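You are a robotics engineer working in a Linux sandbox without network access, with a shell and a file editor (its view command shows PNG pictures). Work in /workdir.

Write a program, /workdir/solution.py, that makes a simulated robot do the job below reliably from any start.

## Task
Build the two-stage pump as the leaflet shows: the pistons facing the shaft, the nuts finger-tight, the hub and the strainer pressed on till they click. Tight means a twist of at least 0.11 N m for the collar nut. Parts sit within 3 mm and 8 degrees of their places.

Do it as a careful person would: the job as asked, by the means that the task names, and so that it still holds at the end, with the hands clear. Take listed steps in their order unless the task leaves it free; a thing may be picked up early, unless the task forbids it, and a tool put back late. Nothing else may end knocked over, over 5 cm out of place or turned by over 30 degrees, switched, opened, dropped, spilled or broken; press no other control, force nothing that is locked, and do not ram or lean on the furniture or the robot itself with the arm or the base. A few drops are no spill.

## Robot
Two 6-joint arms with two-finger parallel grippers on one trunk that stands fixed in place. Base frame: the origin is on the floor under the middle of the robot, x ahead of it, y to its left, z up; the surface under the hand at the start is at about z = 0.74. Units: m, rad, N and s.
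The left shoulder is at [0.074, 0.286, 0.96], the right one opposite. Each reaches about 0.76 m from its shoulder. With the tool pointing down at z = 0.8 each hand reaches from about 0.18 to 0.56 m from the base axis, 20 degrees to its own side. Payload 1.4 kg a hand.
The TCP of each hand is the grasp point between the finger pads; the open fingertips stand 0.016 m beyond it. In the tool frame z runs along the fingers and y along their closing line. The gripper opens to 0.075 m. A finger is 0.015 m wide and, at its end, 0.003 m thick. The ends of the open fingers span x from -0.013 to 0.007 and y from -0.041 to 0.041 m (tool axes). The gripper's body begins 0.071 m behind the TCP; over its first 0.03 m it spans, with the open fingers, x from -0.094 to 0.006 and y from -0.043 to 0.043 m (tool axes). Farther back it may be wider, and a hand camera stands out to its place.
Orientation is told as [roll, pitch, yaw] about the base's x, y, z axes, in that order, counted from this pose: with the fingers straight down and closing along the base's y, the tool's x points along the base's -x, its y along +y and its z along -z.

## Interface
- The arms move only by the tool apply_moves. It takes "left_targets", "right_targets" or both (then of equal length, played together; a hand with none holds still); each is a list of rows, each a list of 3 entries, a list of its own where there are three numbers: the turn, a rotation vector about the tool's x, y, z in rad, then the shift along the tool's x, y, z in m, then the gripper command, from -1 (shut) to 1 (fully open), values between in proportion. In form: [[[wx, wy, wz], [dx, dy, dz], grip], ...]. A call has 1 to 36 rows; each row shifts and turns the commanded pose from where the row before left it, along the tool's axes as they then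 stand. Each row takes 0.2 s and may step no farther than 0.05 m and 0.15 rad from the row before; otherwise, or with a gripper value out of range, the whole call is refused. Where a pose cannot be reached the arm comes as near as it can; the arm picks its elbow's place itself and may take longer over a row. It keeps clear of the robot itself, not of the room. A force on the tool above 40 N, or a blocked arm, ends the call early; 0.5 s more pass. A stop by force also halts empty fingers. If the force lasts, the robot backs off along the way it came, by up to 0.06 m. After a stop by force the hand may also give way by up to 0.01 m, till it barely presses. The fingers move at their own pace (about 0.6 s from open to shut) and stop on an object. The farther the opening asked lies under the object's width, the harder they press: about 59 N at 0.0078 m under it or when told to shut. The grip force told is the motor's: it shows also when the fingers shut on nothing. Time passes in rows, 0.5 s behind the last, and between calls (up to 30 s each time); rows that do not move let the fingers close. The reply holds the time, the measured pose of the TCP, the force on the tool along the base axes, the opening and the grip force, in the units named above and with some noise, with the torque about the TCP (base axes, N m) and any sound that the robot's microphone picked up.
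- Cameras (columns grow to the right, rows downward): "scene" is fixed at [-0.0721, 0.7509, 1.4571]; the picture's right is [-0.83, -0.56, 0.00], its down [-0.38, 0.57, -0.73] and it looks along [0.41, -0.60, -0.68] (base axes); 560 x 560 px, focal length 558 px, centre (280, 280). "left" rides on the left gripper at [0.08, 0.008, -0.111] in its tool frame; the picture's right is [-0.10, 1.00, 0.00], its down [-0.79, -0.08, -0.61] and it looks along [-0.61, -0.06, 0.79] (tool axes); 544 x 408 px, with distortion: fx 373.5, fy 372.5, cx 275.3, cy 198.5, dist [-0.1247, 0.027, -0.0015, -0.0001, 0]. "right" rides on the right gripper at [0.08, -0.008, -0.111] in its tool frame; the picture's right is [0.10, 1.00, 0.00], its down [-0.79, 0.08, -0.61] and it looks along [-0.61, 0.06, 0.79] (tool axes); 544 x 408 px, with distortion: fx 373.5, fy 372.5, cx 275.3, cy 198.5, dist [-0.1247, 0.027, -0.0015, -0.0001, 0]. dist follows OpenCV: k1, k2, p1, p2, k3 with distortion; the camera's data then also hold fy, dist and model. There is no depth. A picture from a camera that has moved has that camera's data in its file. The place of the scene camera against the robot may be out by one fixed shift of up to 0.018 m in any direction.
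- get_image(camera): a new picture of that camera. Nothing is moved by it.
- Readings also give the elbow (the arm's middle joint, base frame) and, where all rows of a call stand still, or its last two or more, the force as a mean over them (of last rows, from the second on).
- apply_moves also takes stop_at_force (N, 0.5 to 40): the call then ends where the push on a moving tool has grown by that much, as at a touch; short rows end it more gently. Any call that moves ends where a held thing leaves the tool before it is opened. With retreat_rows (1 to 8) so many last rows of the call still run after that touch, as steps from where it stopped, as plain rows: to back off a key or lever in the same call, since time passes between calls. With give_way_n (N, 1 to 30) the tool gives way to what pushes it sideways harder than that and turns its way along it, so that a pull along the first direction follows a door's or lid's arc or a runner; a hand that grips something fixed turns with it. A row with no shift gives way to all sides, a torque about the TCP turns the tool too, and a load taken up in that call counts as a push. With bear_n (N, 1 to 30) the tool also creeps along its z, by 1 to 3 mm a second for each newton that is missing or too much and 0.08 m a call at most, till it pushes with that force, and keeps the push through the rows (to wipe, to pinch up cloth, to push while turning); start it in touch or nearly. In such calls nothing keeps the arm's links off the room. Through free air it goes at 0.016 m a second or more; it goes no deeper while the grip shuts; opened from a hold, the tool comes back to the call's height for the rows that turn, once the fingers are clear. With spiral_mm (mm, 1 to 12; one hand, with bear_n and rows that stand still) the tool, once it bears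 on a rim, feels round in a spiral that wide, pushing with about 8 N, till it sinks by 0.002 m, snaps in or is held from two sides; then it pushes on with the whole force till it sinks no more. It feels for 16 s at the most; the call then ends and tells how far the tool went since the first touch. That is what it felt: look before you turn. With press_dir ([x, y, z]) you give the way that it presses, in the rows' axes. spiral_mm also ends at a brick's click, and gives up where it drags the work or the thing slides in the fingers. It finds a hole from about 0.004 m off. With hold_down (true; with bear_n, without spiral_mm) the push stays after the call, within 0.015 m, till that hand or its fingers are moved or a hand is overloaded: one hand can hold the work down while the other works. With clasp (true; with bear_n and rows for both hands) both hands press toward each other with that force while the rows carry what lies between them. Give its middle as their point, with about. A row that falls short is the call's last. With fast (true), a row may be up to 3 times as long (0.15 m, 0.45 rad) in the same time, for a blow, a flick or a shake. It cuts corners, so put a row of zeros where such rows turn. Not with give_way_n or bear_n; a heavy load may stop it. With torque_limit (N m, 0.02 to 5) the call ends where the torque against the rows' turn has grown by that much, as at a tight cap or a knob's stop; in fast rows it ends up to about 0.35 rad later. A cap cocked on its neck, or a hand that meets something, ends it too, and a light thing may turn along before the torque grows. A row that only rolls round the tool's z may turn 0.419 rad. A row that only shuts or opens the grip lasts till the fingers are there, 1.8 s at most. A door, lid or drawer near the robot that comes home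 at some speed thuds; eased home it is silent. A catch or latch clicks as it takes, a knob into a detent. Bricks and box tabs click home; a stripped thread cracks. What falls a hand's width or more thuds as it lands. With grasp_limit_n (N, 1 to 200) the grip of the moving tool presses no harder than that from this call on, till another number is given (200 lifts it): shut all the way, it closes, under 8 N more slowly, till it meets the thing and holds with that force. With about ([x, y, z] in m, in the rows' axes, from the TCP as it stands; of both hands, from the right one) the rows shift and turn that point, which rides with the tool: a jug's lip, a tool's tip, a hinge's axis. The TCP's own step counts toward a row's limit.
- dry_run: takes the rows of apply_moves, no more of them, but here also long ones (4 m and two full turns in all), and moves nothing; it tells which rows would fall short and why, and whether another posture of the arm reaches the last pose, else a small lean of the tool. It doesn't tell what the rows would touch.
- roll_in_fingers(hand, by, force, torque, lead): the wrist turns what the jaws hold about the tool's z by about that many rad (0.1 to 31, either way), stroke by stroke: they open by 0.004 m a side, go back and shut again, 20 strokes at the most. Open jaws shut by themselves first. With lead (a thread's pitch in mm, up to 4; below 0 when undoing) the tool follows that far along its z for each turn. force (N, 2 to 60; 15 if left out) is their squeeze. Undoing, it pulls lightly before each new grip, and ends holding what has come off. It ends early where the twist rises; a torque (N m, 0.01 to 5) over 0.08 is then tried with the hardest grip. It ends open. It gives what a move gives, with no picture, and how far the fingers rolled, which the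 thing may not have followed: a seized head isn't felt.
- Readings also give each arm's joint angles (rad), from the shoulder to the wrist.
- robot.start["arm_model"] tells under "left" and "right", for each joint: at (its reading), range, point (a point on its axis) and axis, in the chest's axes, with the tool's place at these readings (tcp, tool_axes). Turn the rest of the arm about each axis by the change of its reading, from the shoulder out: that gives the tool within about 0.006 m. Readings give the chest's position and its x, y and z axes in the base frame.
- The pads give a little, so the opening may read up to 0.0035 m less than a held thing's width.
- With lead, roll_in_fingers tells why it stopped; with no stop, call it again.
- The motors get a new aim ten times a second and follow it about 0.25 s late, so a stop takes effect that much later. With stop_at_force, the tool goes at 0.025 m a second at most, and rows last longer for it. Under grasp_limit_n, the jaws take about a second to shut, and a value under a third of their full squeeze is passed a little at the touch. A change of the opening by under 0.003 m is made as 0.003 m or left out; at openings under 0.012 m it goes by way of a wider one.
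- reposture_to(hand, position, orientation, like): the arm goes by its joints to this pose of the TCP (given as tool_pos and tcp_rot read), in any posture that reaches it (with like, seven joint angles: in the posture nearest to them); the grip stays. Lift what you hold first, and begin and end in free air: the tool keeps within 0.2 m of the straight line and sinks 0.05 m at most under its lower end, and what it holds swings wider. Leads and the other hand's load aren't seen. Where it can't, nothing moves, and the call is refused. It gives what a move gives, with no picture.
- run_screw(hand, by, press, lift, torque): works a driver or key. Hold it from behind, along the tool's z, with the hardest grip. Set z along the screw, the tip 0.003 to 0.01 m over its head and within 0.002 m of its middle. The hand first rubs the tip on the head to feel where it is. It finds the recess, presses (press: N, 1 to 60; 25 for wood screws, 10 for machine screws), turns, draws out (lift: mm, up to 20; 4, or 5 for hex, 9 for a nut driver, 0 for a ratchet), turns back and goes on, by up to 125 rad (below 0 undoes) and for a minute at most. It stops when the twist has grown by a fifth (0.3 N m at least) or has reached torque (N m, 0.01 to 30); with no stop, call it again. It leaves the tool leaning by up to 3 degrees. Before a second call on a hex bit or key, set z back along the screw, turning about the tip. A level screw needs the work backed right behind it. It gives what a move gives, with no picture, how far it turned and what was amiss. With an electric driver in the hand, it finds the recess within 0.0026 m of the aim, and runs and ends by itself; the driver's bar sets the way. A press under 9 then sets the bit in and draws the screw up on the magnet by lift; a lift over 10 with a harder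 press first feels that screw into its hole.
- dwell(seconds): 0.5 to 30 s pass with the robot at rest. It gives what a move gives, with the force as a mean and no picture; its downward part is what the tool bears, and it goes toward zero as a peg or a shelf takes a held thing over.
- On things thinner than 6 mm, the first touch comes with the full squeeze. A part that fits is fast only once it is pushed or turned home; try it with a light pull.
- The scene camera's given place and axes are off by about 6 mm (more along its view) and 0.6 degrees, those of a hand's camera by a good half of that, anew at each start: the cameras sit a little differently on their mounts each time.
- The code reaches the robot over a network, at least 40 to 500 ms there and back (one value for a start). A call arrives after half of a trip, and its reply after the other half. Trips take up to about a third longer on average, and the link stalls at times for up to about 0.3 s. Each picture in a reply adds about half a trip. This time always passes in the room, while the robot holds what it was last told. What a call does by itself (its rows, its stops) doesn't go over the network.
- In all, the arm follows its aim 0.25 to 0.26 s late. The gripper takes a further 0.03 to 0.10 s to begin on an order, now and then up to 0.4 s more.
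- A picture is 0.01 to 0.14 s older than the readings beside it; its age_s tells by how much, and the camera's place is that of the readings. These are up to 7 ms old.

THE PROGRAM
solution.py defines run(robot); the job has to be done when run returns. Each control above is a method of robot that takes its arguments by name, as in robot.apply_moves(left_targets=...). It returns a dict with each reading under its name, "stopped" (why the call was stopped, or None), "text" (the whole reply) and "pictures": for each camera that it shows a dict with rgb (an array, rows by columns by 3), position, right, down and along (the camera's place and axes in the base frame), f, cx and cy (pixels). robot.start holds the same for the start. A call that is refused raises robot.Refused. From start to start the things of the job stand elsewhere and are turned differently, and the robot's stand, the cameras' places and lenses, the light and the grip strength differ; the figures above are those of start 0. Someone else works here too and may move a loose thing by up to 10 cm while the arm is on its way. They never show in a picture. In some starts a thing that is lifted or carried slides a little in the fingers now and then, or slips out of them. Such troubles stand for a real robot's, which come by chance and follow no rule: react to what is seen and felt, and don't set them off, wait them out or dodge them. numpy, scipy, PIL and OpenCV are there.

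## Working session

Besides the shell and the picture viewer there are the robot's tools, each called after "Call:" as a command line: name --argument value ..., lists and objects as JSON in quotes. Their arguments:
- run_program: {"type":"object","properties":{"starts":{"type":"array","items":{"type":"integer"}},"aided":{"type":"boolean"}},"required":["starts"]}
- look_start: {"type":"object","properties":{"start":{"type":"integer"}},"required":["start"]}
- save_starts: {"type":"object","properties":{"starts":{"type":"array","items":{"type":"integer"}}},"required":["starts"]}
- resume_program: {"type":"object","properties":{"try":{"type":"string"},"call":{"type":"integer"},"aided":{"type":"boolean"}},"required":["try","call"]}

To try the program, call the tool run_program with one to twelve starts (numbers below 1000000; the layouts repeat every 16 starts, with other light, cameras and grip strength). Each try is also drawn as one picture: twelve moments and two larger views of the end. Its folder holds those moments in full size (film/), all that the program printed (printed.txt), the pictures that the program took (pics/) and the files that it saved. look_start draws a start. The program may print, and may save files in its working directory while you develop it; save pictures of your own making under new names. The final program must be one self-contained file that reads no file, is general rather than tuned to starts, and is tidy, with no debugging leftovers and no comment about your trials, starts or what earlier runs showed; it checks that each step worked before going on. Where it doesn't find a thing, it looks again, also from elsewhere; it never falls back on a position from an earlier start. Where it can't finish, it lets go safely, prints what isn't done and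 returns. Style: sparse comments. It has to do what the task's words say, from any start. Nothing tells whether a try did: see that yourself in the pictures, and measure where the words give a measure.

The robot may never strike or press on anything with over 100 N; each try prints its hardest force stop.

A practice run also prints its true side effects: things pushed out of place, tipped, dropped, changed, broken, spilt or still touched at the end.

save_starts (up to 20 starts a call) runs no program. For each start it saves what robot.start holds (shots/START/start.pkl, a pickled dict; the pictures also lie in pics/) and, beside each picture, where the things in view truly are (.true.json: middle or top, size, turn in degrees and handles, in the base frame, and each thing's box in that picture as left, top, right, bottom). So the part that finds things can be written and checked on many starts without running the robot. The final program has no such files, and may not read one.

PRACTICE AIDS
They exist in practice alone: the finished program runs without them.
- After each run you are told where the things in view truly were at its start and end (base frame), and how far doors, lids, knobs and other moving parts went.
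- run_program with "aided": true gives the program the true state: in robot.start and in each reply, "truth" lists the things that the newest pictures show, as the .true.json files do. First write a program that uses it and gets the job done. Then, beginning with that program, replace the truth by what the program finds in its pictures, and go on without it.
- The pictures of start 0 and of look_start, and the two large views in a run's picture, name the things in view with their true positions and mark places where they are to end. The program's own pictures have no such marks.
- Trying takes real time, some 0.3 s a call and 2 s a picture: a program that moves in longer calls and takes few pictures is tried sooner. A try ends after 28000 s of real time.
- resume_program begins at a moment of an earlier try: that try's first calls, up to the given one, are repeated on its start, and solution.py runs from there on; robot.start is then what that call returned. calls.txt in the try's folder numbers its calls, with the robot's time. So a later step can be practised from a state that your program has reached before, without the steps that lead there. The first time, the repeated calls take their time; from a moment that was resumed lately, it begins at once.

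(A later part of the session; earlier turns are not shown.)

View /workdir/runs/003_start14/film.png

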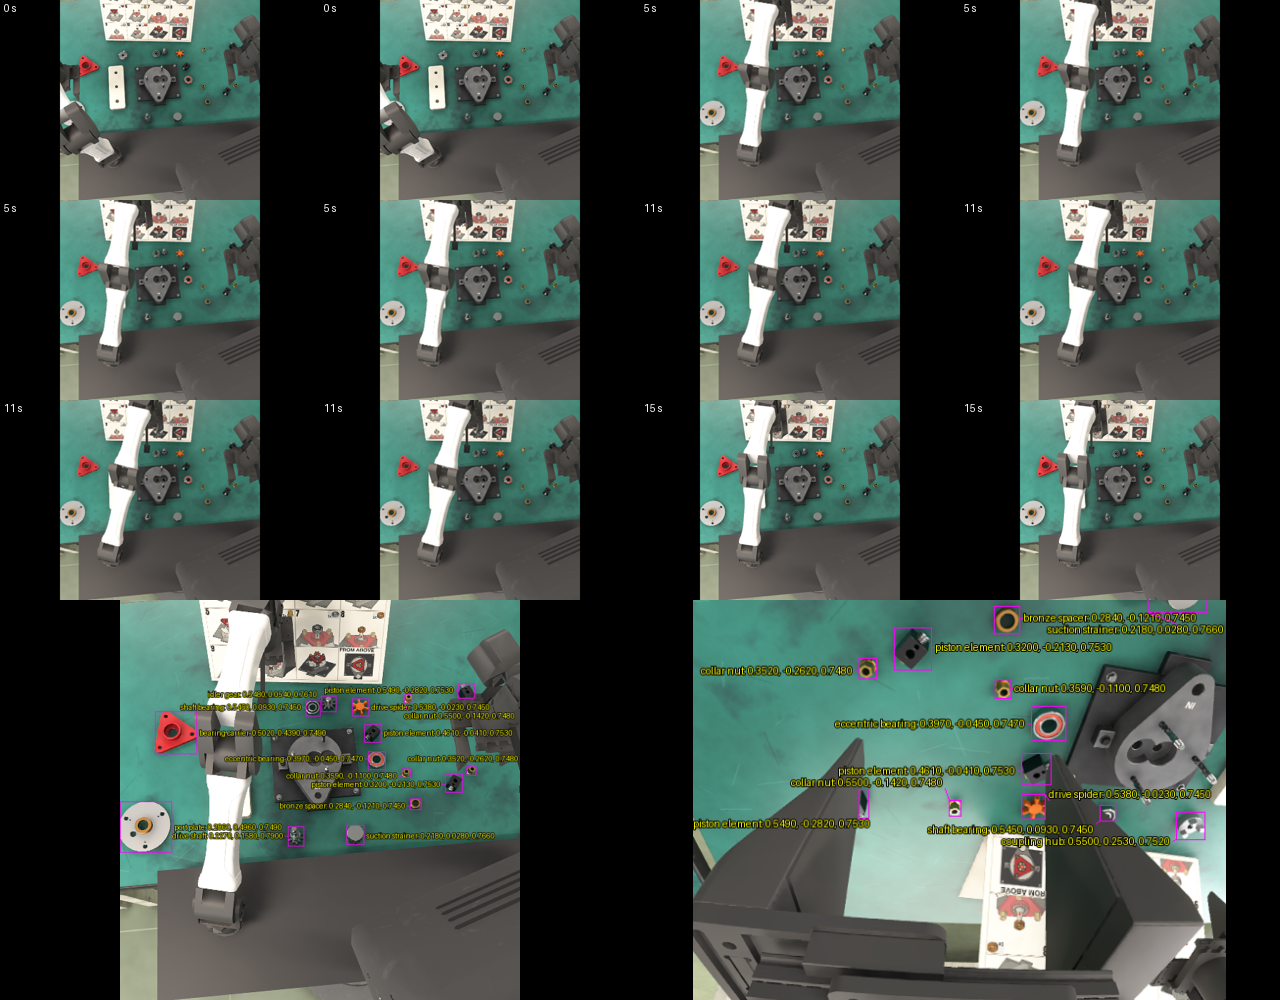

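```bash
cd /workdir; python3 - <<'E'
from PIL import Image
import glob, numpy as np
fs=sorted(glob.glob('runs/003_start14/pics/0*_left.png'))[1:]
ims=[np.array(Image.open(f).convert('RGB'))[::-1,::-1] for f in fs]
a=np.vstack([np.hstack(ims[:3]),np.hstack(ims[4:7])])
Image.fromarray(a).save('tmp/a.png')
E
```

```text
(no output)
```

View /workdir/tmp/a.png

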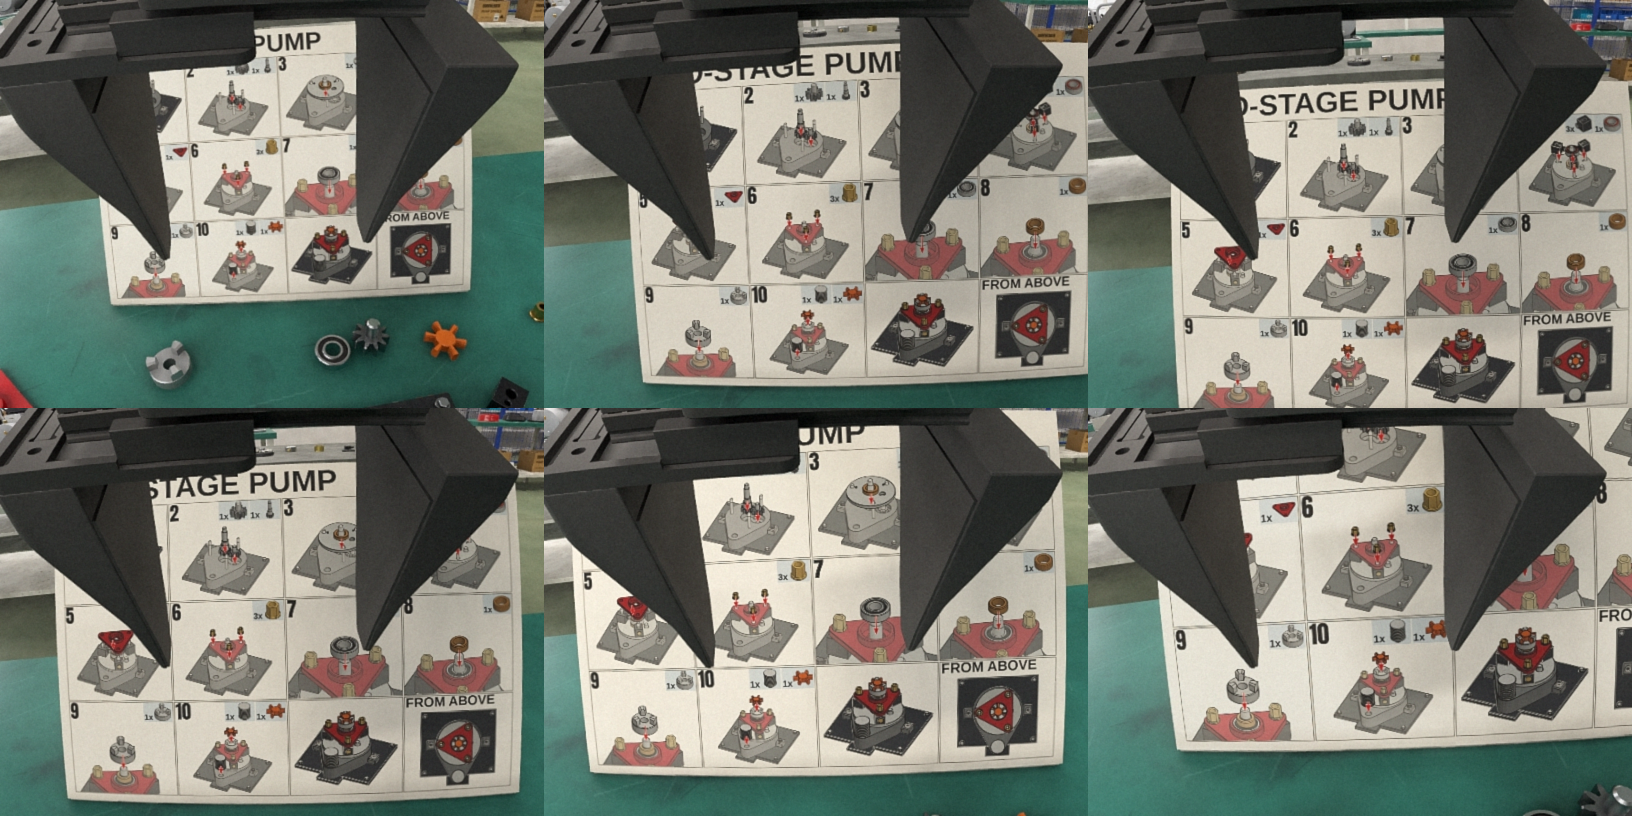

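```bash
cd /workdir; python3 - <<'E'
import pickle
L=pickle.load(open('runs/003_start14/log.pkl','rb'))
for r in L:
    if 'left_tool_pos' in r:
        print([l for l in r['text'].split('\n') if not l.startswith(('right','chest','left_op','left_grip','left_elb'))])
p=L[1]; print({k:v for k,v in p['pictures']['left'].items() if k!='rgb'}); print(p['truth'][:3])
E
cat shots/5/pics/000_*.true.json | tr '{' '\n' | grep -i '"gear\|body' | head
```

```text
['time_s: 3.1', 'left_tool_pos: [0.4496, 0.149, 0.9999]', 'left_tcp_rot: [-0.002, -0.304, -0.009]', 'left_wrist_force: [-1.5, 0.9, -1.0]', 'left_wrist_torque: [-0.03, -0.01, -0.03]', 'left_joint angles: [0.375, 0.48, 0.0, 1.136, 1.239, 1.677, 0.351]', "left joints allow a turn about the tool's z of: [2.443, -1.745]"]
['time_s: 5.0', 'left_tool_pos: [0.5526, 0.1643, 1.0063]', 'left_tcp_rot: [-0.031, -0.431, 0.021]', 'left_wrist_force: [-2.3, 0.5, -0.2]', 'left_wrist_torque: [-0.06, -0.3, 0.0]', 'left_joint angles: [0.276, 0.953, 0.0, 0.316, 1.452, 1.665, 0.272]', 'left hand out of reach, approached as far as the arm can: row 4 (row 4: joint 4 at its end (1 is at the shoulder); short by 0.022 m and 0.0 rad)', "left joints allow a turn about the tool's z of: [2.443, -1.745]"]
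['time_s: 6.5', 'left_tool_pos: [0.5537, 0.161, 1.0032]', 'left_tcp_rot: [-0.03, -0.431, 0.017]', 'left_wrist_force: [-0.2, 0.4, 0.3]', 'left_wrist_torque: [-0.08, -0.35, -0.02]', 'left_joint angles: [0.281, 0.967, 0.0, 0.302, 1.452, 1.665, 0.272]', 'left hand out of reach, approached as far as the arm can: row 1 (row 1: joint 4 at its end (1 is at the shoulder); short by 0.028 m and 0.035 rad)', "left joints allow a turn about the tool's z of: [2.443, -1.745]"]
['time_s: 7.8', 'left_tool_pos: [0.5488, 0.153, 0.9971]', 'left_tcp_rot: [-0.026, -0.409, 0.01]', 'left_wrist_force: [2.9, -0.6, -1.8]', 'left_wrist_torque: [-0.09, -0.29, -0.04]', 'left_joint angles: [0.3, 0.955, 0.0, 0.349, 1.44, 1.667, 0.284]', 'left hand out of reach, approached as far as the arm can: row 1 (row 1: joint 4 at its end (1 is at the shoulder); short by 0.018 m and 0.017 rad)', "left joints allow a turn about the tool's z of: [2.443, -1.745]"]
['time_s: 9.2', 'left_tool_pos: [0.5453, 0.138, 0.9892]', 'left_tcp_rot: [-0.026, -0.396, 0.009]', 'left_wrist_force: [-1.5, 1.0, -0.6]', 'left_wrist_torque: [-0.09, -0.17, -0.01]', 'left_joint angles: [0.33, 0.969, 0.0, 0.354, 1.435, 1.674, 0.312]', 'left hand out of reach, approached as far as the arm can: row 1 (row 1: joint 4 at its end (1 is at the shoulder); short by 0.01 m and 0.0 rad)', "left joints allow a turn about the tool's z of: [2.443, -1.745]"]
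['time_s: 10.7', 'left_tool_pos: [0.5486, 0.122, 0.9572]', 'left_tcp_rot: [-0.013, -0.363, 0.005]', 'left_wrist_force: [-1.3, 0.2, -0.8]', 'left_wrist_torque: [-0.05, -0.16, 0.0]', 'left_joint angles: [0.358, 1.051, 0.0, 0.323, 1.424, 1.686, 0.342]', 'left hand out of reach, approached as far as the arm can: row 2 (row 2: joint 4 at its end (1 is at the shoulder); short by 0.018 m and 0.017 rad)', "left joints allow a turn about the tool's z of: [0.175, -1.745]"]
['time_s: 12.5', 'left_tool_pos: [0.5684, 0.1877, 0.892]', 'left_tcp_rot: [0.026, -0.298, 0.0]', 'left_wrist_force: [5.1, -1.2, 0.7]', 'left_wrist_torque: [0.01, 0.05, 0.03]', 'left_joint angles: [0.229, 1.019, 0.0, 0.649, 1.19, 1.663, 0.22]', "left joints allow a turn about the tool's z of: [2.269, -1.745]"]
{'position': array([0.3392, 0.1581, 1.0817]), 'right': array([0.1032, 0.9943, 0.0281]), 'down': array([ 0.5674, -0.0821,  0.8193]), 'along': array([ 0.817 , -0.0687, -0.5727]), 'f': 373.5, 'cx': 275.3, 'cy': 198.5, 'fy': 372.5, 'dist': array([-1.247e-01,  2.700e-02, -1.500e-03, -1.000e-04,  0.000e+00]), 'model': 'radial', 'age_s': 0.084}
[{'name': 'drive shaft', 'centre': [0.227, 0.158, 0.79], 'size': [0.036, 0.034, 0.1], 'yaw': 148.0, 'tilt': 0, 'foot_top_z': [0.74, 0.84]}, {'name': 'idler gear', 'centre': [0.548, 0.054, 0.761], 'size': [0.036, 0.034, 0.042], 'yaw': 108.0, 'tilt': 0, 'foot_top_z': [0.74, 0.781]}, {'name': 'port plate', 'centre': [0.286, 0.496, 0.749], 'size': [0.116, 0.116, 0.018], 'yaw': 122.0, 'tilt': 0, 'foot_top_z': [0.74, 0.758]}]
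"name": "gear board", "centre": [0.39, 0.19, 0.75], "size": [0.07, 0.21, 0.02], "yaw": -90.0, "tilt": 0, "foot_top_z": [0.74, 0.76], "box": [35, 41, 154, 220]}]}
"name": "gear board", "centre": [0.39, 0.19, 0.75], "size": [0.07, 0.21, 0.02], "yaw": -90.0, "tilt": 0, "foot_top_z": [0.74, 0.76]}]}
"name": "gear board", "centre": [0.39, 0.19, 0.75], "size": [0.07, 0.21, 0.02], "yaw": -90.0, "tilt": 0, "foot_top_z": [0.74, 0.76], "box": [204, 291, 280, 351]}]}
```

```bash
cd /workdir; mkdir -p dev; cat > dev/xlib.py <<'E'
import numpy as np, pickle, time, os, sys
from scipy.spatial.transform import Rotation as Rot
np.set_printoptions(precision=4,suppress=True,linewidth=200)
R0=np.diag([-1.,1,-1])
def rpy(r): return Rot.from_euler('xyz',r).as_matrix()@R0
def torpy(R): return Rot.from_matrix(R@R0).as_euler('xyz')
class X:
    def __init__(s,robot):
        s.robot=robot; s.last=robot.start; s.log=[('start',{},robot.start)]
        s.cmd={h:s.pose(h) for h in ('left','right')}; s.g={'left':1,'right':1}
    def pose(s,h):
        r=s.last; return np.array(r[h+'_tool_pos']), rpy(r[h+'_tcp_rot'])
    def call(s,name,**kw):
        r=getattr(s.robot,name)(**kw)
        s.log.append((name,kw,r))
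        if 'left_tool_pos' in r: s.last=r
        return r
    def extra(s,r):
        std=('time_s','left_t','right_t','left_w','right_w','left_o','right_o','left_g','right_g','left_j','right_j','left_e','right_e','chest','left_m','right_m','left joints','right joints')
        return [l for l in r['text'].split('\n') if not l.startswith(std)]
    def go(s,h,p,e=None,g=None,step=0.03,astep=0.12,still=0,meas=False,say=True,**kw):
        p0,Ra=s.pose(h) if meas else s.cmd[h]
        Rb=Ra if e is None else (rpy(e) if np.size(e)==3 else e); p=np.array(p,float)
        if g is not None: s.g[h]=g
        g=s.g[h]
        rv=Rot.from_matrix(Ra.T@Rb).as_rotvec()
        n=int(max(1,np.ceil(np.linalg.norm(p-p0)/step),np.ceil(np.linalg.norm(rv)/astep)))
        rows=[];R=Ra
        for i in range(n):
            rows.append([[float(v) for v in rv/n],[float(v) for v in R.T@(p-p0)/n],g]); R=R@Rot.from_rotvec(rv/n).as_matrix()
        rows+=[[[0,0,0],[0,0,0],g]]*still
        for k in range(0,len(rows),36):
            r=s.call('apply_moves',**{h+'_targets':rows[k:k+36]},**kw)
        s.cmd[h]=(p,Rb)
        if say: s.say(h)
        return r
    def say(s,h):
        r=s.last; p,Rb=s.cmd[h]; pm,Rm=s.pose(h)
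        print(f"{r['time_s']:.1f} {h[0]} cmd",p,'err mm',np.round((pm-p)*1e3,1),'deg',np.round(np.degrees(Rot.from_matrix(Rm@Rb.T).as_rotvec()),2),'F',r[h+'_wrist_force'],'op',r[h+'_opening'],r['stopped'] or '',s.extra(r) or '')
    def pic(s,c):
        return s.call('get_image',camera=c)
    def save(s):
        pickle.dump(s.log,open('log.pkl','wb'))
E
cat > dev/e2.py <<'E'
def run(robot):
    x=X(robot); h='right'
    P=np.array([0.35,-0.3,0.9])
    x.go(h,P,[0,0,0])
    for i in range(3): x.go(h,P)
    for i in range(2): x.call('dwell',seconds=1.0); x.say(h)
    for ax in range(3):
        print('axis',ax)
        for d in [1]*6+[-1]*8:
            P=P.copy(); P[ax]+=d*0.001
            x.go(h,P)
    print('big')
    for Q in ([0.45,-0.2,0.85],[0.25,-0.35,0.85],[0.4,-0.05,0.88],[0.4,-0.4,0.82],[0.4,-0.4,0.9]):
        x.go(h,Q); x.go(h,Q,still=3); x.call('dwell',seconds=2.0); x.say(h)
    for yaw in (0.5,1.0,0,-1,0):
        x.go(h,Q,[0,0,yaw]);x.go(h,Q,still=3)
    for g in (0.5,0,-0.5,-0.8,-1,1):
        x.go(h,Q,g=g); x.pic(h)
    x.save()
E
cat dev/xlib.py dev/e2.py > solution.py
```

```text
(no output)
```

Call:
run_program --starts '[14]' --aided true

```text
start 14: the program ran to its end; ended at 112 s after 85 calls; force stops 0; side effects: none; picture: runs/004_start14/film.png
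truly, at the start (base frame, m): drive shaft middle [0.227, 0.158, 0.79], turned 148.0 degrees; idler gear middle [0.548, 0.054, 0.761], turned 108.0 degrees; port plate middle [0.286, 0.496, 0.749], turned 122.0 degrees; eccentric bearing middle [0.397, -0.045, 0.747], turned 6.0 degrees; piston element middle [0.461, -0.041, 0.753], turned -49.0 degrees; piston element middle [0.32, -0.213, 0.753], turned -37.0 degrees; piston element middle [0.549, -0.282, 0.753], turned -162.0 degrees; bearing carrier middle [0.502, 0.439, 0.749], turned -40.0 degrees; shaft bearing middle [0.545, 0.093, 0.745], turned 174.0 degrees; bronze spacer middle [0.284, -0.121, 0.745], turned -106.0 degrees; drive spider middle [0.538, -0.023, 0.745], turned -85.0 degrees; collar nut middle [0.352, -0.262, 0.748], turned -139.0 degrees; collar nut middle [0.359, -0.11, 0.748], turned -127.0 degrees; collar nut middle [0.55, -0.142, 0.748], turned 19.0 degrees; coupling hub middle [0.55, 0.253, 0.752], turned -149.0 degrees; suction strainer middle [0.218, 0.028, 0.766], turned -68.0 degrees
truly, at the end (base frame, m): drive shaft middle [0.227, 0.158, 0.79], turned 148.0 degrees; idler gear middle [0.548, 0.054, 0.761], turned 108.0 degrees; port plate middle [0.286, 0.496, 0.749], turned 122.0 degrees; eccentric bearing middle [0.397, -0.045, 0.747], turned 6.0 degrees; piston element middle [0.461, -0.041, 0.753], turned -49.0 degrees; piston element middle [0.32, -0.213, 0.753], turned -37.0 degrees; piston element middle [0.549, -0.282, 0.753], turned -162.0 degrees; bearing carrier middle [0.502, 0.439, 0.749], turned -40.0 degrees; shaft bearing middle [0.545, 0.093, 0.745], turned 174.0 degrees; bronze spacer middle [0.284, -0.121, 0.745], turned -106.0 degrees; drive spider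 middle [0.538, -0.023, 0.745], turned -85.0 degrees; collar nut middle [0.352, -0.262, 0.748], turned -139.0 degrees; collar nut middle [0.359, -0.11, 0.748], turned -127.0 degrees; collar nut middle [0.55, -0.142, 0.748], turned 19.0 degrees; coupling hub middle [0.55, 0.253, 0.752], turned -149.0 degrees; suction strainer middle [0.218, 0.028, 0.766], turned -68.0 degrees
0.17] F [-1.2, -1.3, -0.4] op 0.075  
69.9 r cmd [ 0.4  -0.05  0.88] err mm [ 0.6 -0.7  2.7] deg [0.29 0.06 0.17] F [-3.0, -1.9, 0.3] op 0.075  
73.0 r cmd [ 0.4  -0.4   0.82] err mm [-2.6  0.   1.7] deg [-0.34  0.29 -0.4 ] F [-1.5, 0.2, 0.0] op 0.075  
74.6 r cmd [ 0.4  -0.4   0.82] err mm [-2.5 -0.7  1.6] deg [-0.34  0.17 -0.4 ] F [-0.5, 0.1, 1.6] op 0.075  
77.4 r cmd [ 0.4  -0.4   0.82] err mm [-2.5 -0.7  1.6] deg [-0.34  0.17 -0.4 ] F [0.0, 0.3, 0.9] op 0.075  
78.8 r cmd [ 0.4 -0.4  0.9] err mm [-0.2 -0.4 -2.2] deg [-0.29  0.29 -0.23] F [0.4, -0.3, -1.0] op 0.075  
80.3 r cmd [ 0.4 -0.4  0.9] err mm [-0.1 -0.4 -2.1] deg [-0.29  0.29 -0.23] F [0.8, 0.5, -0.9] op 0.075  
83.1 r cmd [ 0.4 -0.4  0.9] err mm [ 0.  -0.4 -1.9] deg [-0.29  0.17 -0.23] F [1.2, -0.4, -0.8] op 0.075  
84.8 r cmd [ 0.4 -0.4  0.9] err mm [ 0.5 -1.  -0.8] deg [-0.18  0.1  -0.52] F [1.4, 0.0, 0.5] op 0.075  
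86.4 r cmd [ 0.4 -0.4  0.9] err mm [ 0.4 -0.9 -0.8] deg [-0.18  0.1  -0.52] F [2.3, 0.0, 0.6] op 0.075  
88.2 r cmd [ 0.4 -0.4  0.9] err mm [-0.4 -0.8  0. ] deg [-0.11 -0.07 -0.4 ] F [2.2, -1.0, -0.1] op 0.075  
89.7 r cmd [ 0.4 -0.4  0.9] err mm [-0.4 -1.   0.1] deg [-0.11 -0.07 -0.4 ] F [0.5, -0.4, -0.6] op 0.075  
92.3 r cmd [ 0.4 -0.4  0.9] err mm [ 2.1 -0.2  1.2] deg [-0.11 -0.11  0.29] F [2.3, -0.3, 0.7] op 0.075  
93.9 r cmd [ 0.4 -0.4  0.9] err mm [ 1.2 -0.2  0.4] deg [-0.11  0.11  0.34] F [0.8, 0.0, -0.4] op 0.075  
96.5 r cmd [ 0.4 -0.4  0.9] err mm [ 1.4 -1.2 -0.3] deg [-0.12  0.19  0.52] F [1.2, -0.5, -0.7] op 0.075  
98.0 r cmd [ 0.4 -0.4  0.9] err mm [ 1.4 -1.3 -0.2] deg [-0.06  0.1   0.52] F [1.6, -0.4, -0.5] op 0.075  
100.6 r cmd [ 0.4 -0.4  0.9] err mm [-0.3  0.2 -0.6] deg [-0.11  0.06 -0.63] F [0.2, -0.2, -0.2] op 0.075  
102.1 r cmd [ 0.4 -0.4  0.9] err mm [-0.2  0.2 -0.4] deg [-0.11  0.06 -0.4 ] F [0.6, 0.6, -0.7] op 0.075  
103.3 r cmd [ 0.4 -0.4  0.9] err mm [-0.1  0.2 -0.3] deg [-0.11  0.11 -0.29] F [-0.3, 0.5, -1.0] op 0.056  
104.8 r cmd [ 0.4 -0.4  0.9] err mm [ 0.   0.  -0.2] deg [-0.11  0.11 -0.29] F [-1.3, -0.5, 0.1] op 0.038  
106.4 r cmd [ 0.4 -0.4  0.9] err mm [ 0.2  0.  -0.1] deg [-0.11  0.   -0.11] F [-0.1, -0.5, 0.2] op 0.019  
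107.9 r cmd [ 0.4 -0.4  0.9] err mm [0.7 0.  0.2] deg [-0.11  0.   -0.17] F [-0.7, -0.1, -1.2] op 0.008  
109.3 r cmd [ 0.4 -0.4  0.9] err mm [ 0.9 -0.2  0.3] deg [-0.11  0.   -0.17] F [-1.3, 0.9, -0.6] op 0.0  
111.0 r cmd [ 0.4 -0.4  0.9] err mm [-0.1  0.1  0.2] deg [-0.11  0.   -0.17] F [-1.3, 0.4, -0.2] op 0.075
```

```bash
cd /workdir; cat runs/004_start14/printed.txt | cut -c1-220
```

```text
2.2 r cmd [ 0.35 -0.3   0.9 ] err mm [-2.  -2.2 -0.1] deg [-0.23  0.17 -0.11] F [-1.4, 0.3, 0.6] op 0.075  
3.1 r cmd [ 0.35 -0.3   0.9 ] err mm [-2.1 -2.2 -0.1] deg [-0.23  0.17 -0.11] F [-0.9, -0.6, -0.4] op 0.075  
4.1 r cmd [ 0.35 -0.3   0.9 ] err mm [-2.1 -2.2 -0.1] deg [-0.23  0.17 -0.11] F [-0.7, 0.3, -0.3] op 0.075  
5.1 r cmd [ 0.35 -0.3   0.9 ] err mm [-2.1 -2.2 -0.1] deg [-0.23  0.17 -0.11] F [-0.7, -0.7, -0.3] op 0.075  
6.8 r cmd [ 0.35 -0.3   0.9 ] err mm [-2.1 -2.1 -0.1] deg [-0.23  0.17 -0.11] F [0.7, -0.4, -0.9] op 0.075  
8.6 r cmd [ 0.35 -0.3   0.9 ] err mm [-2.1 -2.1 -0.2] deg [-0.23  0.17 -0.11] F [0.0, -0.5, 0.0] op 0.075  
axis 0
9.6 r cmd [ 0.351 -0.3    0.9  ] err mm [-2.7 -1.6 -0.7] deg [-0.23  0.29  0.  ] F [-1.8, 0.2, 0.1] op 0.075  
10.5 r cmd [ 0.352 -0.3    0.9  ] err mm [-2.3 -1.6 -0.4] deg [-0.23  0.17  0.  ] F [-2.2, -0.1, -0.7] op 0.075  
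11.5 r cmd [ 0.353 -0.3    0.9  ] err mm [-0.4 -0.6  0. ] deg [-0.23 -0.    0.06] F [-1.5, -0.7, -0.3] op 0.075  
12.4 r cmd [ 0.354 -0.3    0.9  ] err mm [-0.8 -0.6 -0.9] deg [-0.23  0.23  0.17] F [-1.6, -0.9, -0.3] op 0.075  
13.4 r cmd [ 0.355 -0.3    0.9  ] err mm [-1.4 -0.4 -0.7] deg [-0.23  0.11  0.17] F [-1.1, -0.3, -0.9] op 0.075  
14.4 r cmd [ 0.356 -0.3    0.9  ] err mm [-0.1 -1.1  0.7] deg [-0.23 -0.11  0.11] F [-1.6, 0.2, 0.2] op 0.075  
15.3 r cmd [ 0.355 -0.3    0.9  ] err mm [ 0.2 -1.3  0. ] deg [-0.23  0.    0.  ] F [0.0, -0.9, -0.5] op 0.075  
16.3 r cmd [ 0.354 -0.3    0.9  ] err mm [ 0.7 -0.8 -0.1] deg [-0.23 -0.    0.11] F [0.8, -0.2, -0.1] op 0.075  
17.3 r cmd [ 0.353 -0.3    0.9  ] err mm [ 0.  -1.  -0.6] deg [-0.23  0.23  0.12] F [0.8, 0.1, 0.1] op 0.075  
18.2 r cmd [ 0.352 -0.3    0.9  ] err mm [ 0.5 -0.5 -0.1] deg [-0.23  0.11  0.11] F [1.7, 0.7, 0.2] op 0.075  
19.2 r cmd [ 0.351 -0.3    0.9  ] err mm [-0.5 -0.4 -0.5] deg [-0.23  0.29  0.17] F [1.8, 0.1, 0.5] op 0.075  
20.2 r cmd [ 0.35 -0.3   0.9 ] err mm [ 0.5 -0.4 -0.6] deg [-0.23  0.29  0.17] F [2.4, 0.7, 0.5] op 0.075  
21.1 r cmd [ 0.349 -0.3    0.9  ] err mm [0.5 0.1 0. ] deg [-0.23  0.29  0.17] F [1.5, -0.1, 0.1] op 0.075  
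22.1 r cmd [ 0.348 -0.3    0.9  ] err mm [-0.3  0.1 -0.4] deg [-0.17  0.34  0.17] F [1.9, 0.6, 0.1] op 0.075  
axis 1
23.1 r cmd [ 0.348 -0.299  0.9  ] err mm [-0.2  0.5  0.3] deg [-0.17  0.17  0.23] F [1.4, -0.1, 0.1] op 0.075  
24.0 r cmd [ 0.348 -0.298  0.9  ] err mm [-0.2 -0.5  0.3] deg [-0.17  0.17  0.34] F [0.8, 0.2, -0.4] op 0.075  
25.0 r cmd [ 0.348 -0.297  0.9  ] err mm [-0.1 -1.3  0.2] deg [-0.17  0.29  0.34] F [-1.2, -0.6, 0.8] op 0.075  
26.0 r cmd [ 0.348 -0.296  0.9  ] err mm [ 0.1 -1.2  0.1] deg [-0.17  0.17  0.34] F [-1.5, -0.5, 0.2] op 0.075  
26.9 r cmd [ 0.348 -0.295  0.9  ] err mm [ 0.3 -0.9  0.2] deg [-0.11  0.17  0.23] F [-1.2, 0.0, -0.7] op 0.075  
27.9 r cmd [ 0.348 -0.294  0.9  ] err mm [ 0.1 -0.7  0.4] deg [-0.11  0.17  0.23] F [1.6, -0.1, -0.2] op 0.075  
28.9 r cmd [ 0.348 -0.295  0.9  ] err mm [0.4 0.  0.5] deg [-0.11  0.17  0.11] F [-0.3, -0.2, -0.7] op 0.075  
29.8 r cmd [ 0.348 -0.296  0.9  ] err mm [0.3 0.4 0.8] deg [-0.11  0.17  0.  ] F [-0.5, 0.3, -0.5] op 0.075  
30.8 r cmd [ 0.348 -0.297  0.9  ] err mm [0.1 0.6 0.4] deg [-0.23  0.17 -0.11] F [1.6, 0.9, 0.5] op 0.075  
31.8 r cmd [ 0.348 -0.298  0.9  ] err mm [-0.1  1.2  0.7] deg [-0.17  0.11 -0.23] F [1.5, 1.4, -0.3] op 0.075  
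32.8 r cmd [ 0.348 -0.299  0.9  ] err mm [-0.3  1.4  0.7] deg [-0.17  0.23 -0.29] F [1.3, -0.5, 0.0] op 0.075  
33.7 r cmd [ 0.348 -0.3    0.9  ] err mm [-0.1  0.7  0.7] deg [-0.17  0.23 -0.29] F [-0.9, 0.4, 0.5] op 0.075  
34.7 r cmd [ 0.348 -0.301  0.9  ] err mm [-0.1  1.   0.8] deg [-0.17  0.23 -0.29] F [-0.4, 0.2, -0.7] op 0.075  
35.6 r cmd [ 0.348 -0.302  0.9  ] err mm [0.3 0.6 1.2] deg [-0.17  0.12 -0.29] F [-0.2, 0.7, 0.6] op 0.075  
axis 2
36.6 r cmd [ 0.348 -0.302  0.901] err mm [0.3 0.6 0.2] deg [-0.17  0.12 -0.29] F [-0.8, -0.4, 0.0] op 0.075  
37.6 r cmd [ 0.348 -0.302  0.902] err mm [1.2 0.9 0.8] deg [-0.17  0.   -0.29] F [0.6, -0.1, 0.0] op 0.075  
38.6 r cmd [ 0.348 -0.302  0.903] err mm [0.9 0.1 0.1] deg [-0.17  0.12 -0.29] F [-0.3, -0.2, -1.0] op 0.075  
39.5 r cmd [ 0.348 -0.302  0.904] err mm [1.2 0.1 0.2] deg [-0.17  0.12 -0.29] F [-1.3, 1.5, -0.9] op 0.075  
40.5 r cmd [ 0.348 -0.302  0.905] err mm [1.8 0.5 0.3] deg [-0.17  0.   -0.29] F [-0.4, 0.0, -0.8] op 0.075  
41.5 r cmd [ 0.348 -0.302  0.906] err mm [ 1.3  0.4 -0.2] deg [-0.17  0.12 -0.29] F [0.4, -0.2, -1.5] op 0.075  
42.5 r cmd [ 0.348 -0.302  0.905] err mm [1.4 0.4 0.7] deg [-0.17  0.12 -0.29] F [0.1, 0.7, -0.7] op 0.075  
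43.4 r cmd [ 0.348 -0.302  0.904] err mm [1.4 0.4 1.4] deg [-0.17  0.12 -0.29] F [-0.2, -0.9, 0.5] op 0.075  
44.4 r cmd [ 0.348 -0.302  0.903] err mm [1.1 0.3 1.4] deg [-0.17  0.12 -0.29] F [-0.3, 0.2, 0.2] op 0.075  
45.4 r cmd [ 0.348 -0.302  0.902] err mm [1.7 0.3 1.3] deg [-0.17  0.12 -0.29] F [-0.5, -0.6, 0.7] op 0.075  
46.4 r cmd [ 0.348 -0.302  0.901] err mm [0.8 0.3 1.1] deg [-0.17  0.23 -0.29] F [0.7, 0.6, 0.6] op 0.075  
47.3 r cmd [ 0.348 -0.302  0.9  ] err mm [-0.4  0.5  0.8] deg [-0.17  0.29 -0.29] F [0.3, 0.2, 0.9] op 0.075  
48.3 r cmd [ 0.348 -0.302  0.899] err mm [-1.2  0.1  0.4] deg [-0.23  0.4  -0.29] F [1.9, 0.2, 0.3] op 0.075  
49.3 r cmd [ 0.348 -0.302  0.898] err mm [-0.8  0.3  0.5] deg [-0.17  0.29 -0.29] F [1.2, 0.6, 0.8] op 0.075  
big
51.2 r cmd [ 0.45 -0.2   0.85] err mm [-1.6 -1.6  0.8] deg [0.   0.   0.17] F [-2.2, -0.2, -0.5] op 0.075  
52.8 r cmd [ 0.45 -0.2   0.85] err mm [-1.4 -1.5  0.8] deg [ 0.   -0.11  0.29] F [-2.7, -0.2, -0.4] op 0.075  
55.5 r cmd [ 0.45 -0.2   0.85] err mm [-1.3 -1.5  0.8] deg [ 0.   -0.11  0.29] F [-2.2, -0.4, -0.5] op 0.075  
58.1 r cmd [ 0.25 -0.35  0.85] err mm [ 2.7 -0.3  1.5] deg [-0.29 -0.11 -0.4 ] F [1.7, 0.4, -0.5] op 0.075  
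59.7 r cmd [ 0.25 -0.35  0.85] err mm [ 2.1 -0.2  1.5] deg [-0.29  0.   -0.4 ] F [0.6, -0.1, -0.1] op 0.075  
62.4 r cmd [ 0.25 -0.35  0.85] err mm [ 2.1 -0.2  1.5] deg [-0.29  0.   -0.4 ] F [0.7, -0.5, -0.2] op 0.075  
65.6 r cmd [ 0.4  -0.05  0.88] err mm [ 0.3 -1.   2.7] deg [0.23 0.17 0.17] F [-2.4, -1.8, -1.6] op 0.075  
67.1 r cmd [ 0.4  -0.05  0.88] err mm [ 0.5 -0.7  2.7] deg [0.29 0.06 0.17] F [-1.2, -1.3, -0.4] op 0.075  
69.9 r cmd [ 0.4  -0.05  0.88] err mm [ 0.6 -0.7  2.7] deg [0.29 0.06 0.17] F [-3.0, -1.9, 0.3] op 0.075  
73.0 r cmd [ 0.4  -0.4   0.82] err mm [-2.6  0.   1.7] deg [-0.34  0.29 -0.4 ] F [-1.5, 0.2, 0.0] op 0.075  
74.6 r cmd [ 0.4  -0.4   0.82] err mm [-2.5 -0.7  1.6] deg [-0.34  0.17 -0.4 ] F [-0.5, 0.1, 1.6] op 0.075  
77.4 r cmd [ 0.4  -0.4   0.82] err mm [-2.5 -0.7  1.6] deg [-0.34  0.17 -0.4 ] F [0.0, 0.3, 0.9] op 0.075  
78.8 r cmd [ 0.4 -0.4  0.9] err mm [-0.2 -0.4 -2.2] deg [-0.29  0.29 -0.23] F [0.4, -0.3, -1.0] op 0.075  
80.3 r cmd [ 0.4 -0.4  0.9] err mm [-0.1 -0.4 -2.1] deg [-0.29  0.29 -0.23] F [0.8, 0.5, -0.9] op 0.075  
83.1 r cmd [ 0.4 -0.4  0.9] err mm [ 0.  -0.4 -1.9] deg [-0.29  0.17 -0.23] F [1.2, -0.4, -0.8] op 0.075  
84.8 r cmd [ 0.4 -0.4  0.9] err mm [ 0.5 -1.  -0.8] deg [-0.18  0.1  -0.52] F [1.4, 0.0, 0.5] op 0.075  
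86.4 r cmd [ 0.4 -0.4  0.9] err mm [ 0.4 -0.9 -0.8] deg [-0.18  0.1  -0.52] F [2.3, 0.0, 0.6] op 0.075  
88.2 r cmd [ 0.4 -0.4  0.9] err mm [-0.4 -0.8  0. ] deg [-0.11 -0.07 -0.4 ] F [2.2, -1.0, -0.1] op 0.075  
89.7 r cmd [ 0.4 -0.4  0.9] err mm [-0.4 -1.   0.1] deg [-0.11 -0.07 -0.4 ] F [0.5, -0.4, -0.6] op 0.075  
92.3 r cmd [ 0.4 -0.4  0.9] err mm [ 2.1 -0.2  1.2] deg [-0.11 -0.11  0.29] F [2.3, -0.3, 0.7] op 0.075  
93.9 r cmd [ 0.4 -0.4  0.9] err mm [ 1.2 -0.2  0.4] deg [-0.11  0.11  0.34] F [0.8, 0.0, -0.4] op 0.075  
96.5 r cmd [ 0.4 -0.4  0.9] err mm [ 1.4 -1.2 -0.3] deg [-0.12  0.19  0.52] F [1.2, -0.5, -0.7] op 0.075  
98.0 r cmd [ 0.4 -0.4  0.9] err mm [ 1.4 -1.3 -0.2] deg [-0.06  0.1   0.52] F [1.6, -0.4, -0.5] op 0.075  
100.6 r cmd [ 0.4 -0.4  0.9] err mm [-0.3  0.2 -0.6] deg [-0.11  0.06 -0.63] F [0.2, -0.2, -0.2] op 0.075  
102.1 r cmd [ 0.4 -0.4  0.9] err mm [-0.2  0.2 -0.4] deg [-0.11  0.06 -0.4 ] F [0.6, 0.6, -0.7] op 0.075  
103.3 r cmd [ 0.4 -0.4  0.9] err mm [-0.1  0.2 -0.3] deg [-0.11  0.11 -0.29] F [-0.3, 0.5, -1.0] op 0.056  
104.8 r cmd [ 0.4 -0.4  0.9] err mm [ 0.   0.  -0.2] deg [-0.11  0.11 -0.29] F [-1.3, -0.5, 0.1] op 0.038  
106.4 r cmd [ 0.4 -0.4  0.9] err mm [ 0.2  0.  -0.1] deg [-0.11  0.   -0.11] F [-0.1, -0.5, 0.2] op 0.019  
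107.9 r cmd [ 0.4 -0.4  0.9] err mm [0.7 0.  0.2] deg [-0.11  0.   -0.17] F [-0.7, -0.1, -1.2] op 0.008  
109.3 r cmd [ 0.4 -0.4  0.9] err mm [ 0.9 -0.2  0.3] deg [-0.11  0.   -0.17] F [-1.3, 0.9, -0.6] op 0.0  
111.0 r cmd [ 0.4 -0.4  0.9] err mm [-0.1  0.1  0.2] deg [-0.11  0.   -0.17] F [-1.3, 0.4, -0.2] op 0.075  
```

```bash
cd /workdir; cat >> dev/xlib.py <<'E'
class Kin:
    def __init__(s,start,h):
        m=start['arm_model'][h]; k=[0,1,3,4,5,6]
        c=np.array(start['chest position'])
        s.at=np.array(m['at'])[k]; s.rng=np.array(m['range'])[k]; s.pt=np.array(m['point'])[k]+c
        s.ax=np.array(m['axis'])[k]; s.ax/=np.linalg.norm(s.ax,axis=1)[:,None]
        s.tcp=np.array(m['tcp'])+c; s.R=Rot.from_matrix(np.array(m['tool_axes']).T).as_matrix()
    def fk(s,q):
        R=np.eye(3);t=np.zeros(3);A=[];P=[]
        for i in range(6):
            A.append(R@s.ax[i]);P.append(R@s.pt[i]+t)
            Ri=Rot.from_rotvec(s.ax[i]*(q[i]-s.at[i])).as_matrix()
            t=t+R@(s.pt[i]-Ri@s.pt[i]); R=R@Ri
        p=R@s.tcp+t; A=np.array(A);P=np.array(P)
        return p,R@s.R,np.vstack([np.cross(A,p-P).T,A.T])
    def ik(s,p,R,q=None):
        q=(s.at if q is None else q).copy()
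        for it in range(60):
            p1,R1,J=s.fk(q)
            e=np.r_[p-p1,Rot.from_matrix(R@R1.T).as_rotvec()]
            if np.abs(e).max()<1e-5: return q
            d=np.linalg.solve(J.T@J+1e-5*np.eye(6),J.T@e)
            q=np.clip(q+d*min(1,0.4/np.abs(d).max()),s.rng[:,0]+0.09,s.rng[:,1]-0.09)
        return None
E
cat > dev/e3.py <<'E'
def run(robot):
    x=X(robot); K={h:Kin(robot.start,h) for h in ('left','right')}
    T=robot.start['truth']
    park={'left':[0.28,0.5,0.95],'right':[0.28,-0.5,0.95]}
    pump=np.array([0.41,0.09])
    def shot(h,p,e,tag):
        if K[h].ik(np.array(p),rpy(e)) is None: return False
        x.go(h,p,e,still=1,say=False); r=x.pic(h); r['tag']=tag; return True
    for h,sy in (('left',0.3),('right',-0.3)):
        o='left' if h=='right' else 'right'
        x.go(o,park[o],[0,0,0],say=False)
        az=np.arctan2(pump[1]-sy,pump[0]-0.06)
        for z in (0.96,0.875):
            for dy in (-1.7,-0.85,0,0.85,1.7):
                yaw=az+dy
                for off in (0.03,-0.02):
                    if shot(h,[pump[0]+off*np.cos(yaw),pump[1]+off*np.sin(yaw),z],[0,0,yaw],'pump'): break
        for t in T:
            c=np.array(t['centre'])
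            if (c[1]>0.0)!=(h=='left'): continue
            az=np.arctan2(c[1]-sy,c[0]-0.06)
            near=max([u['foot_top_z'][1] for u in T if np.linalg.norm(np.array(u['centre'])[:2]-c[:2])<0.07]+[0.83 if np.linalg.norm(c[:2]-pump)<0.12 else 0])
            z=max(near+0.03,0.80)
            x.go(h,[*x.cmd[h][0][:2],0.88],say=False)
            first=True
            for dy in (-1.2,0,1.2):
                yaw=az+dy
                for tilt in (0,0.25,0.5):
                    R=Rot.from_rotvec(tilt*np.array([np.sin(az),-np.cos(az),0])).as_matrix()@rpy([0,0,yaw])
                    if K[h].ik(np.array([c[0],c[1],0.88]),R) is None or K[h].ik(np.array([c[0],c[1],z]),R) is None: continue
                    if first: x.go(h,[c[0],c[1],0.88],R,say=False); first=False
                    shot(h,[c[0],c[1],z],torpy(R),t['name']); break
        x.go(h,[*x.cmd[h][0][:2],0.9],say=False)
    x.save()
E
cat dev/xlib.py dev/e3.py > solution.py
```

```text
(no output)
```

Call:
run_program --starts '[14]' --aided true

```text
start 14: the program ran to its end; ended at 245 s after 150 calls; force stops 0; side effects: none; picture: runs/005_start14/film.png
truly, at the start (base frame, m): drive shaft middle [0.227, 0.158, 0.79], turned 148.0 degrees; idler gear middle [0.548, 0.054, 0.761], turned 108.0 degrees; port plate middle [0.286, 0.496, 0.749], turned 122.0 degrees; eccentric bearing middle [0.397, -0.045, 0.747], turned 6.0 degrees; piston element middle [0.461, -0.041, 0.753], turned -49.0 degrees; piston element middle [0.32, -0.213, 0.753], turned -37.0 degrees; piston element middle [0.549, -0.282, 0.753], turned -162.0 degrees; bearing carrier middle [0.502, 0.439, 0.749], turned -40.0 degrees; shaft bearing middle [0.545, 0.093, 0.745], turned 174.0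 degrees; bronze spacer middle [0.284, -0.121, 0.745], turned -106.0 degrees; drive spider middle [0.538, -0.023, 0.745], turned -85.0 degrees; collar nut middle [0.352, -0.262, 0.748], turned -139.0 degrees; collar nut middle [0.359, -0.11, 0.748], turned -127.0 degrees; collar nut middle [0.55, -0.142, 0.748], turned 19.0 degrees; coupling hub middle [0.55, 0.253, 0.752], turned -149.0 degrees; suction strainer middle [0.218, 0.028, 0.766], turned -68.0 degrees
truly, at the end (base frame, m): drive shaft middle [0.227, 0.158, 0.79], turned 148.0 degrees; idler gear middle [0.548, 0.054, 0.761], turned 108.0 degrees; port plate middle [0.286, 0.496, 0.749], turned 122.0 degrees; eccentric bearing middle [0.397, -0.045, 0.747], turned 6.0 degrees; piston element middle [0.461, -0.041, 0.753], turned -49.0 degrees; piston element middle [0.32, -0.213, 0.753], turned -37.0 degrees; piston element middle [0.549, -0.282, 0.753], turned -162.0 degrees; bearing carrier middle [0.502, 0.439, 0.749], turned -40.0 degrees; shaft bearing middle [0.545, 0.093, 0.745], turned 174.0 degrees; bronze spacer middle [0.284, -0.121, 0.745], turned -106.0 degrees; drive spider middle [0.538, -0.023, 0.745], turned -85.0 degrees; collar nut middle [0.34, -0.354, 0.748], turned -148.0 degrees; collar nut middle [0.359, -0.11, 0.748], turned -127.0 degrees; collar nut middle [0.55, -0.142, 0.748], turned 19.0 degrees; coupling hub middle [0.55, 0.253, 0.752], turned -149.0 degrees; suction strainer middle [0.218, 0.028, 0.766], turned -68.0 degrees
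```

```bash
cd /workdir; cat > dev/dl.py <<'E'
import pickle, glob, numpy as np, cv2
from PIL import Image
np.set_printoptions(precision=4,suppress=True,linewidth=200)
def load(n):
    d=glob.glob(f'/workdir/runs/{n:03d}_*')[0]
    L=pickle.load(open(d+'/log.pkl','rb')); P=[]; last=None
    for name,kw,r in L:
        if 'left_tool_pos' in r: last=r
        if name=='get_image':
            c=kw['camera']; p=dict(r['pictures'][c]); p.update(cam=c,tag=r.get('tag'),truth=r.get('truth'),read=last); P.append(p)
    return L,P
def mont(ims,n,f,scale=1):
    ims=list(ims)
    H=max(i.shape[0] for i in ims);W=max(i.shape[1] for i in ims)
    ims=[np.pad(i if i.ndim==3 else np.dstack([i]*3),((0,H-i.shape[0]),(0,W-i.shape[1]),(0,0))) for i in ims]
    while len(ims)%n: ims.append(np.zeros_like(ims[0]))
    a=np.vstack([np.hstack(ims[i:i+n]) for i in range(0,len(ims),n)])
    if scale!=1: a=cv2.resize(a,None,fx=scale,fy=scale,interpolation=cv2.INTER_CUBIC if scale>1 else cv2.INTER_AREA)
    Image.fromarray(a.astype(np.uint8)).save(f)
E
cd dev; python3 - <<'E'
from dl import *
L,P=load(5)
print([(i,p['tag']) for i,p in enumerate(P)])
print([t for t in P[5]['truth'] if 'box' in t][:2])
mont([P[i]['rgb'][::-1,::-1] for i in (2,5,6,7,8,9)],3,'../tmp/a.png')
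E
```

```text
[(0, 'pump'), (1, 'pump'), (2, 'pump'), (3, 'pump'), (4, 'pump'), (5, 'pump'), (6, 'pump'), (7, 'pump'), (8, 'pump'), (9, 'drive shaft'), (10, 'drive shaft'), (11, 'drive shaft'), (12, 'idler gear'), (13, 'idler gear'), (14, 'idler gear'), (15, 'port plate'), (16, 'port plate'), (17, 'port plate'), (18, 'bearing carrier'), (19, 'bearing carrier'), (20, 'bearing carrier'), (21, 'shaft bearing'), (22, 'shaft bearing'), (23, 'shaft bearing'), (24, 'coupling hub'), (25, 'coupling hub'), (26, 'coupling hub'), (27, 'suction strainer'), (28, 'suction strainer'), (29, 'suction strainer'), (30, 'eccentric bearing'), (31, 'eccentric bearing'), (32, 'eccentric bearing'), (33, 'piston element'), (34, 'piston element'), (35, 'piston element'), (36, 'piston element'), (37, 'piston element'), (38, 'piston element'), (39, 'piston element'), (40, 'piston element'), (41, 'piston element'), (42, 'bronze spacer'), (43, 'bronze spacer'), (44, 'bronze spacer'), (45, 'drive spider'), (46, 'drive spider'), (47, 'drive spider'), (48, 'collar nut'), (49, 'collar nut'), (50, 'collar nut'), (51, 'collar nut'), (52, 'collar nut'), (53, 'collar nut'), (54, 'collar nut'), (55, 'collar nut'), (56, 'collar nut')]
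[]
```

View /workdir/tmp/a.png

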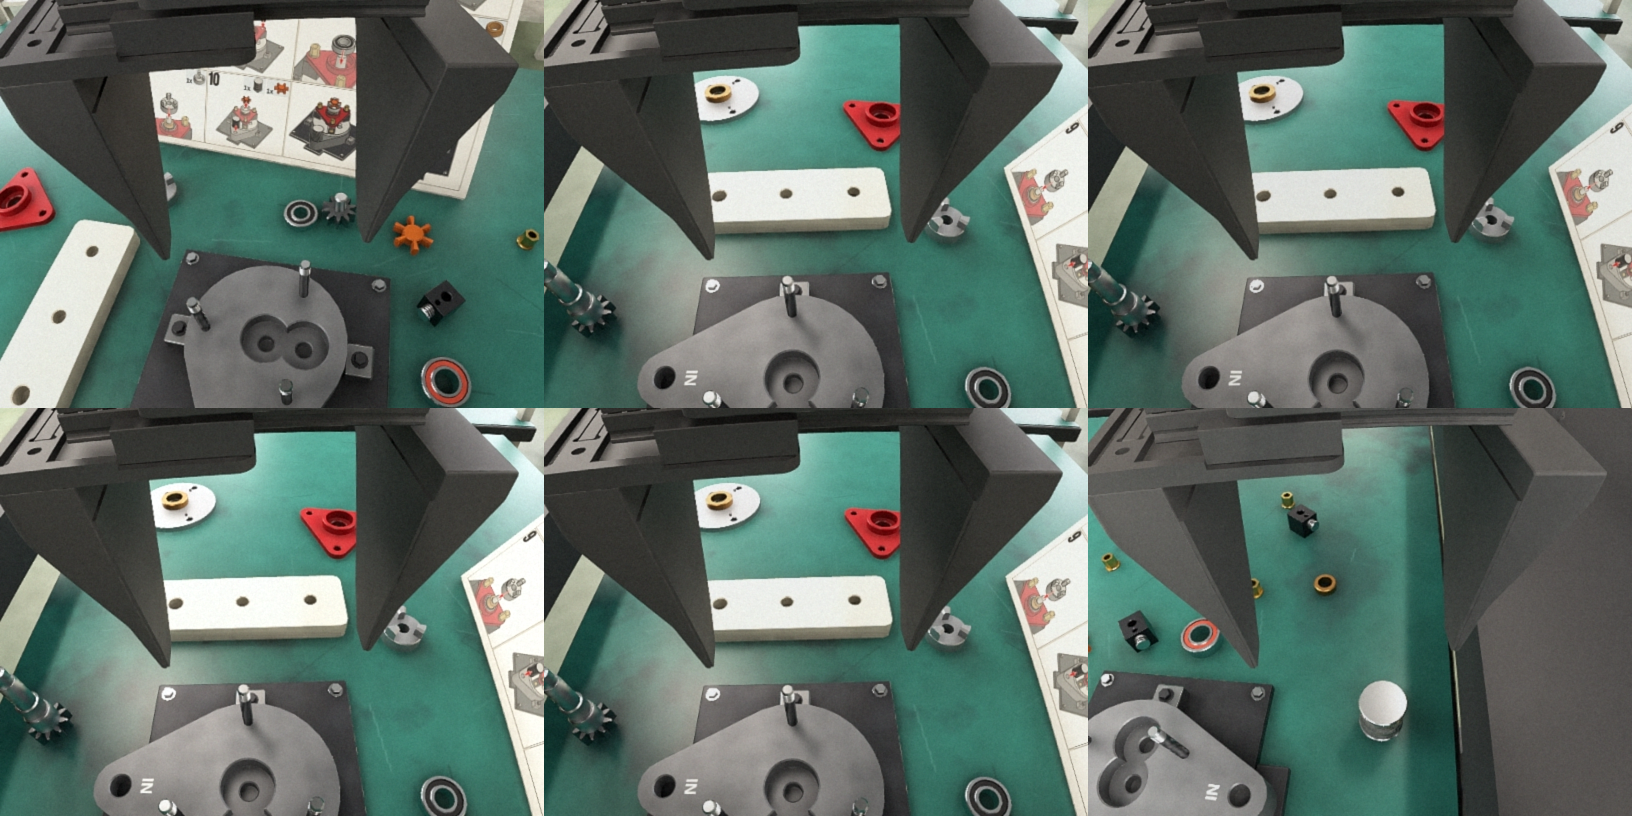

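```bash
cd /workdir/dev; cat >> dl.py <<'E'
def proj(p,X):
    X=np.atleast_2d(X)-p['position']
    x=X@p['right']/(X@p['along']); y=X@p['down']/(X@p['along'])
    if 'dist' in p:
        k1,k2,p1,p2,k3=p['dist']; r2=x*x+y*y; f=1+k1*r2+k2*r2*r2
        x,y=x*f+2*p1*x*y+p2*(r2+2*x*x), y*f+p1*(r2+2*y*y)+2*p2*x*y
    return np.c_[x*p['f']+p['cx'],y*p.get('fy',p['f'])+p['cy']]
def crop(im,c,r,s):
    M=np.array([[-s,0,s*(c[0]+r)],[0,-s,s*(c[1]+r)]],float)
    return cv2.warpAffine(im,M,(int(2*r*s),int(2*r*s)),flags=cv2.INTER_CUBIC)
E
python3 - <<'E'
from dl import *
L,P=load(5)
ims=[]
for i in range(30,57):
    p=P[i]; tp=np.array(p['read'][p['cam']+'_tool_pos'])
    t=min([t for t in p['truth'] if t['name']==p['tag']],key=lambda t:np.linalg.norm(np.array(t['centre'])[:2]-tp[:2]))
    c=proj(p,np.array(t['centre']))[0]
    if i not in (39,40,41,48,49,50,54,55,56): ims.append(crop(p['rgb'],c,66,2))
mont(ims,6,'../tmp/a.png')
mont([P[i]['rgb'][::-1,::-1] for i in (13,16,19,22,25,28)],3,'../tmp/b.png')
E
```

```text
(no output)
```

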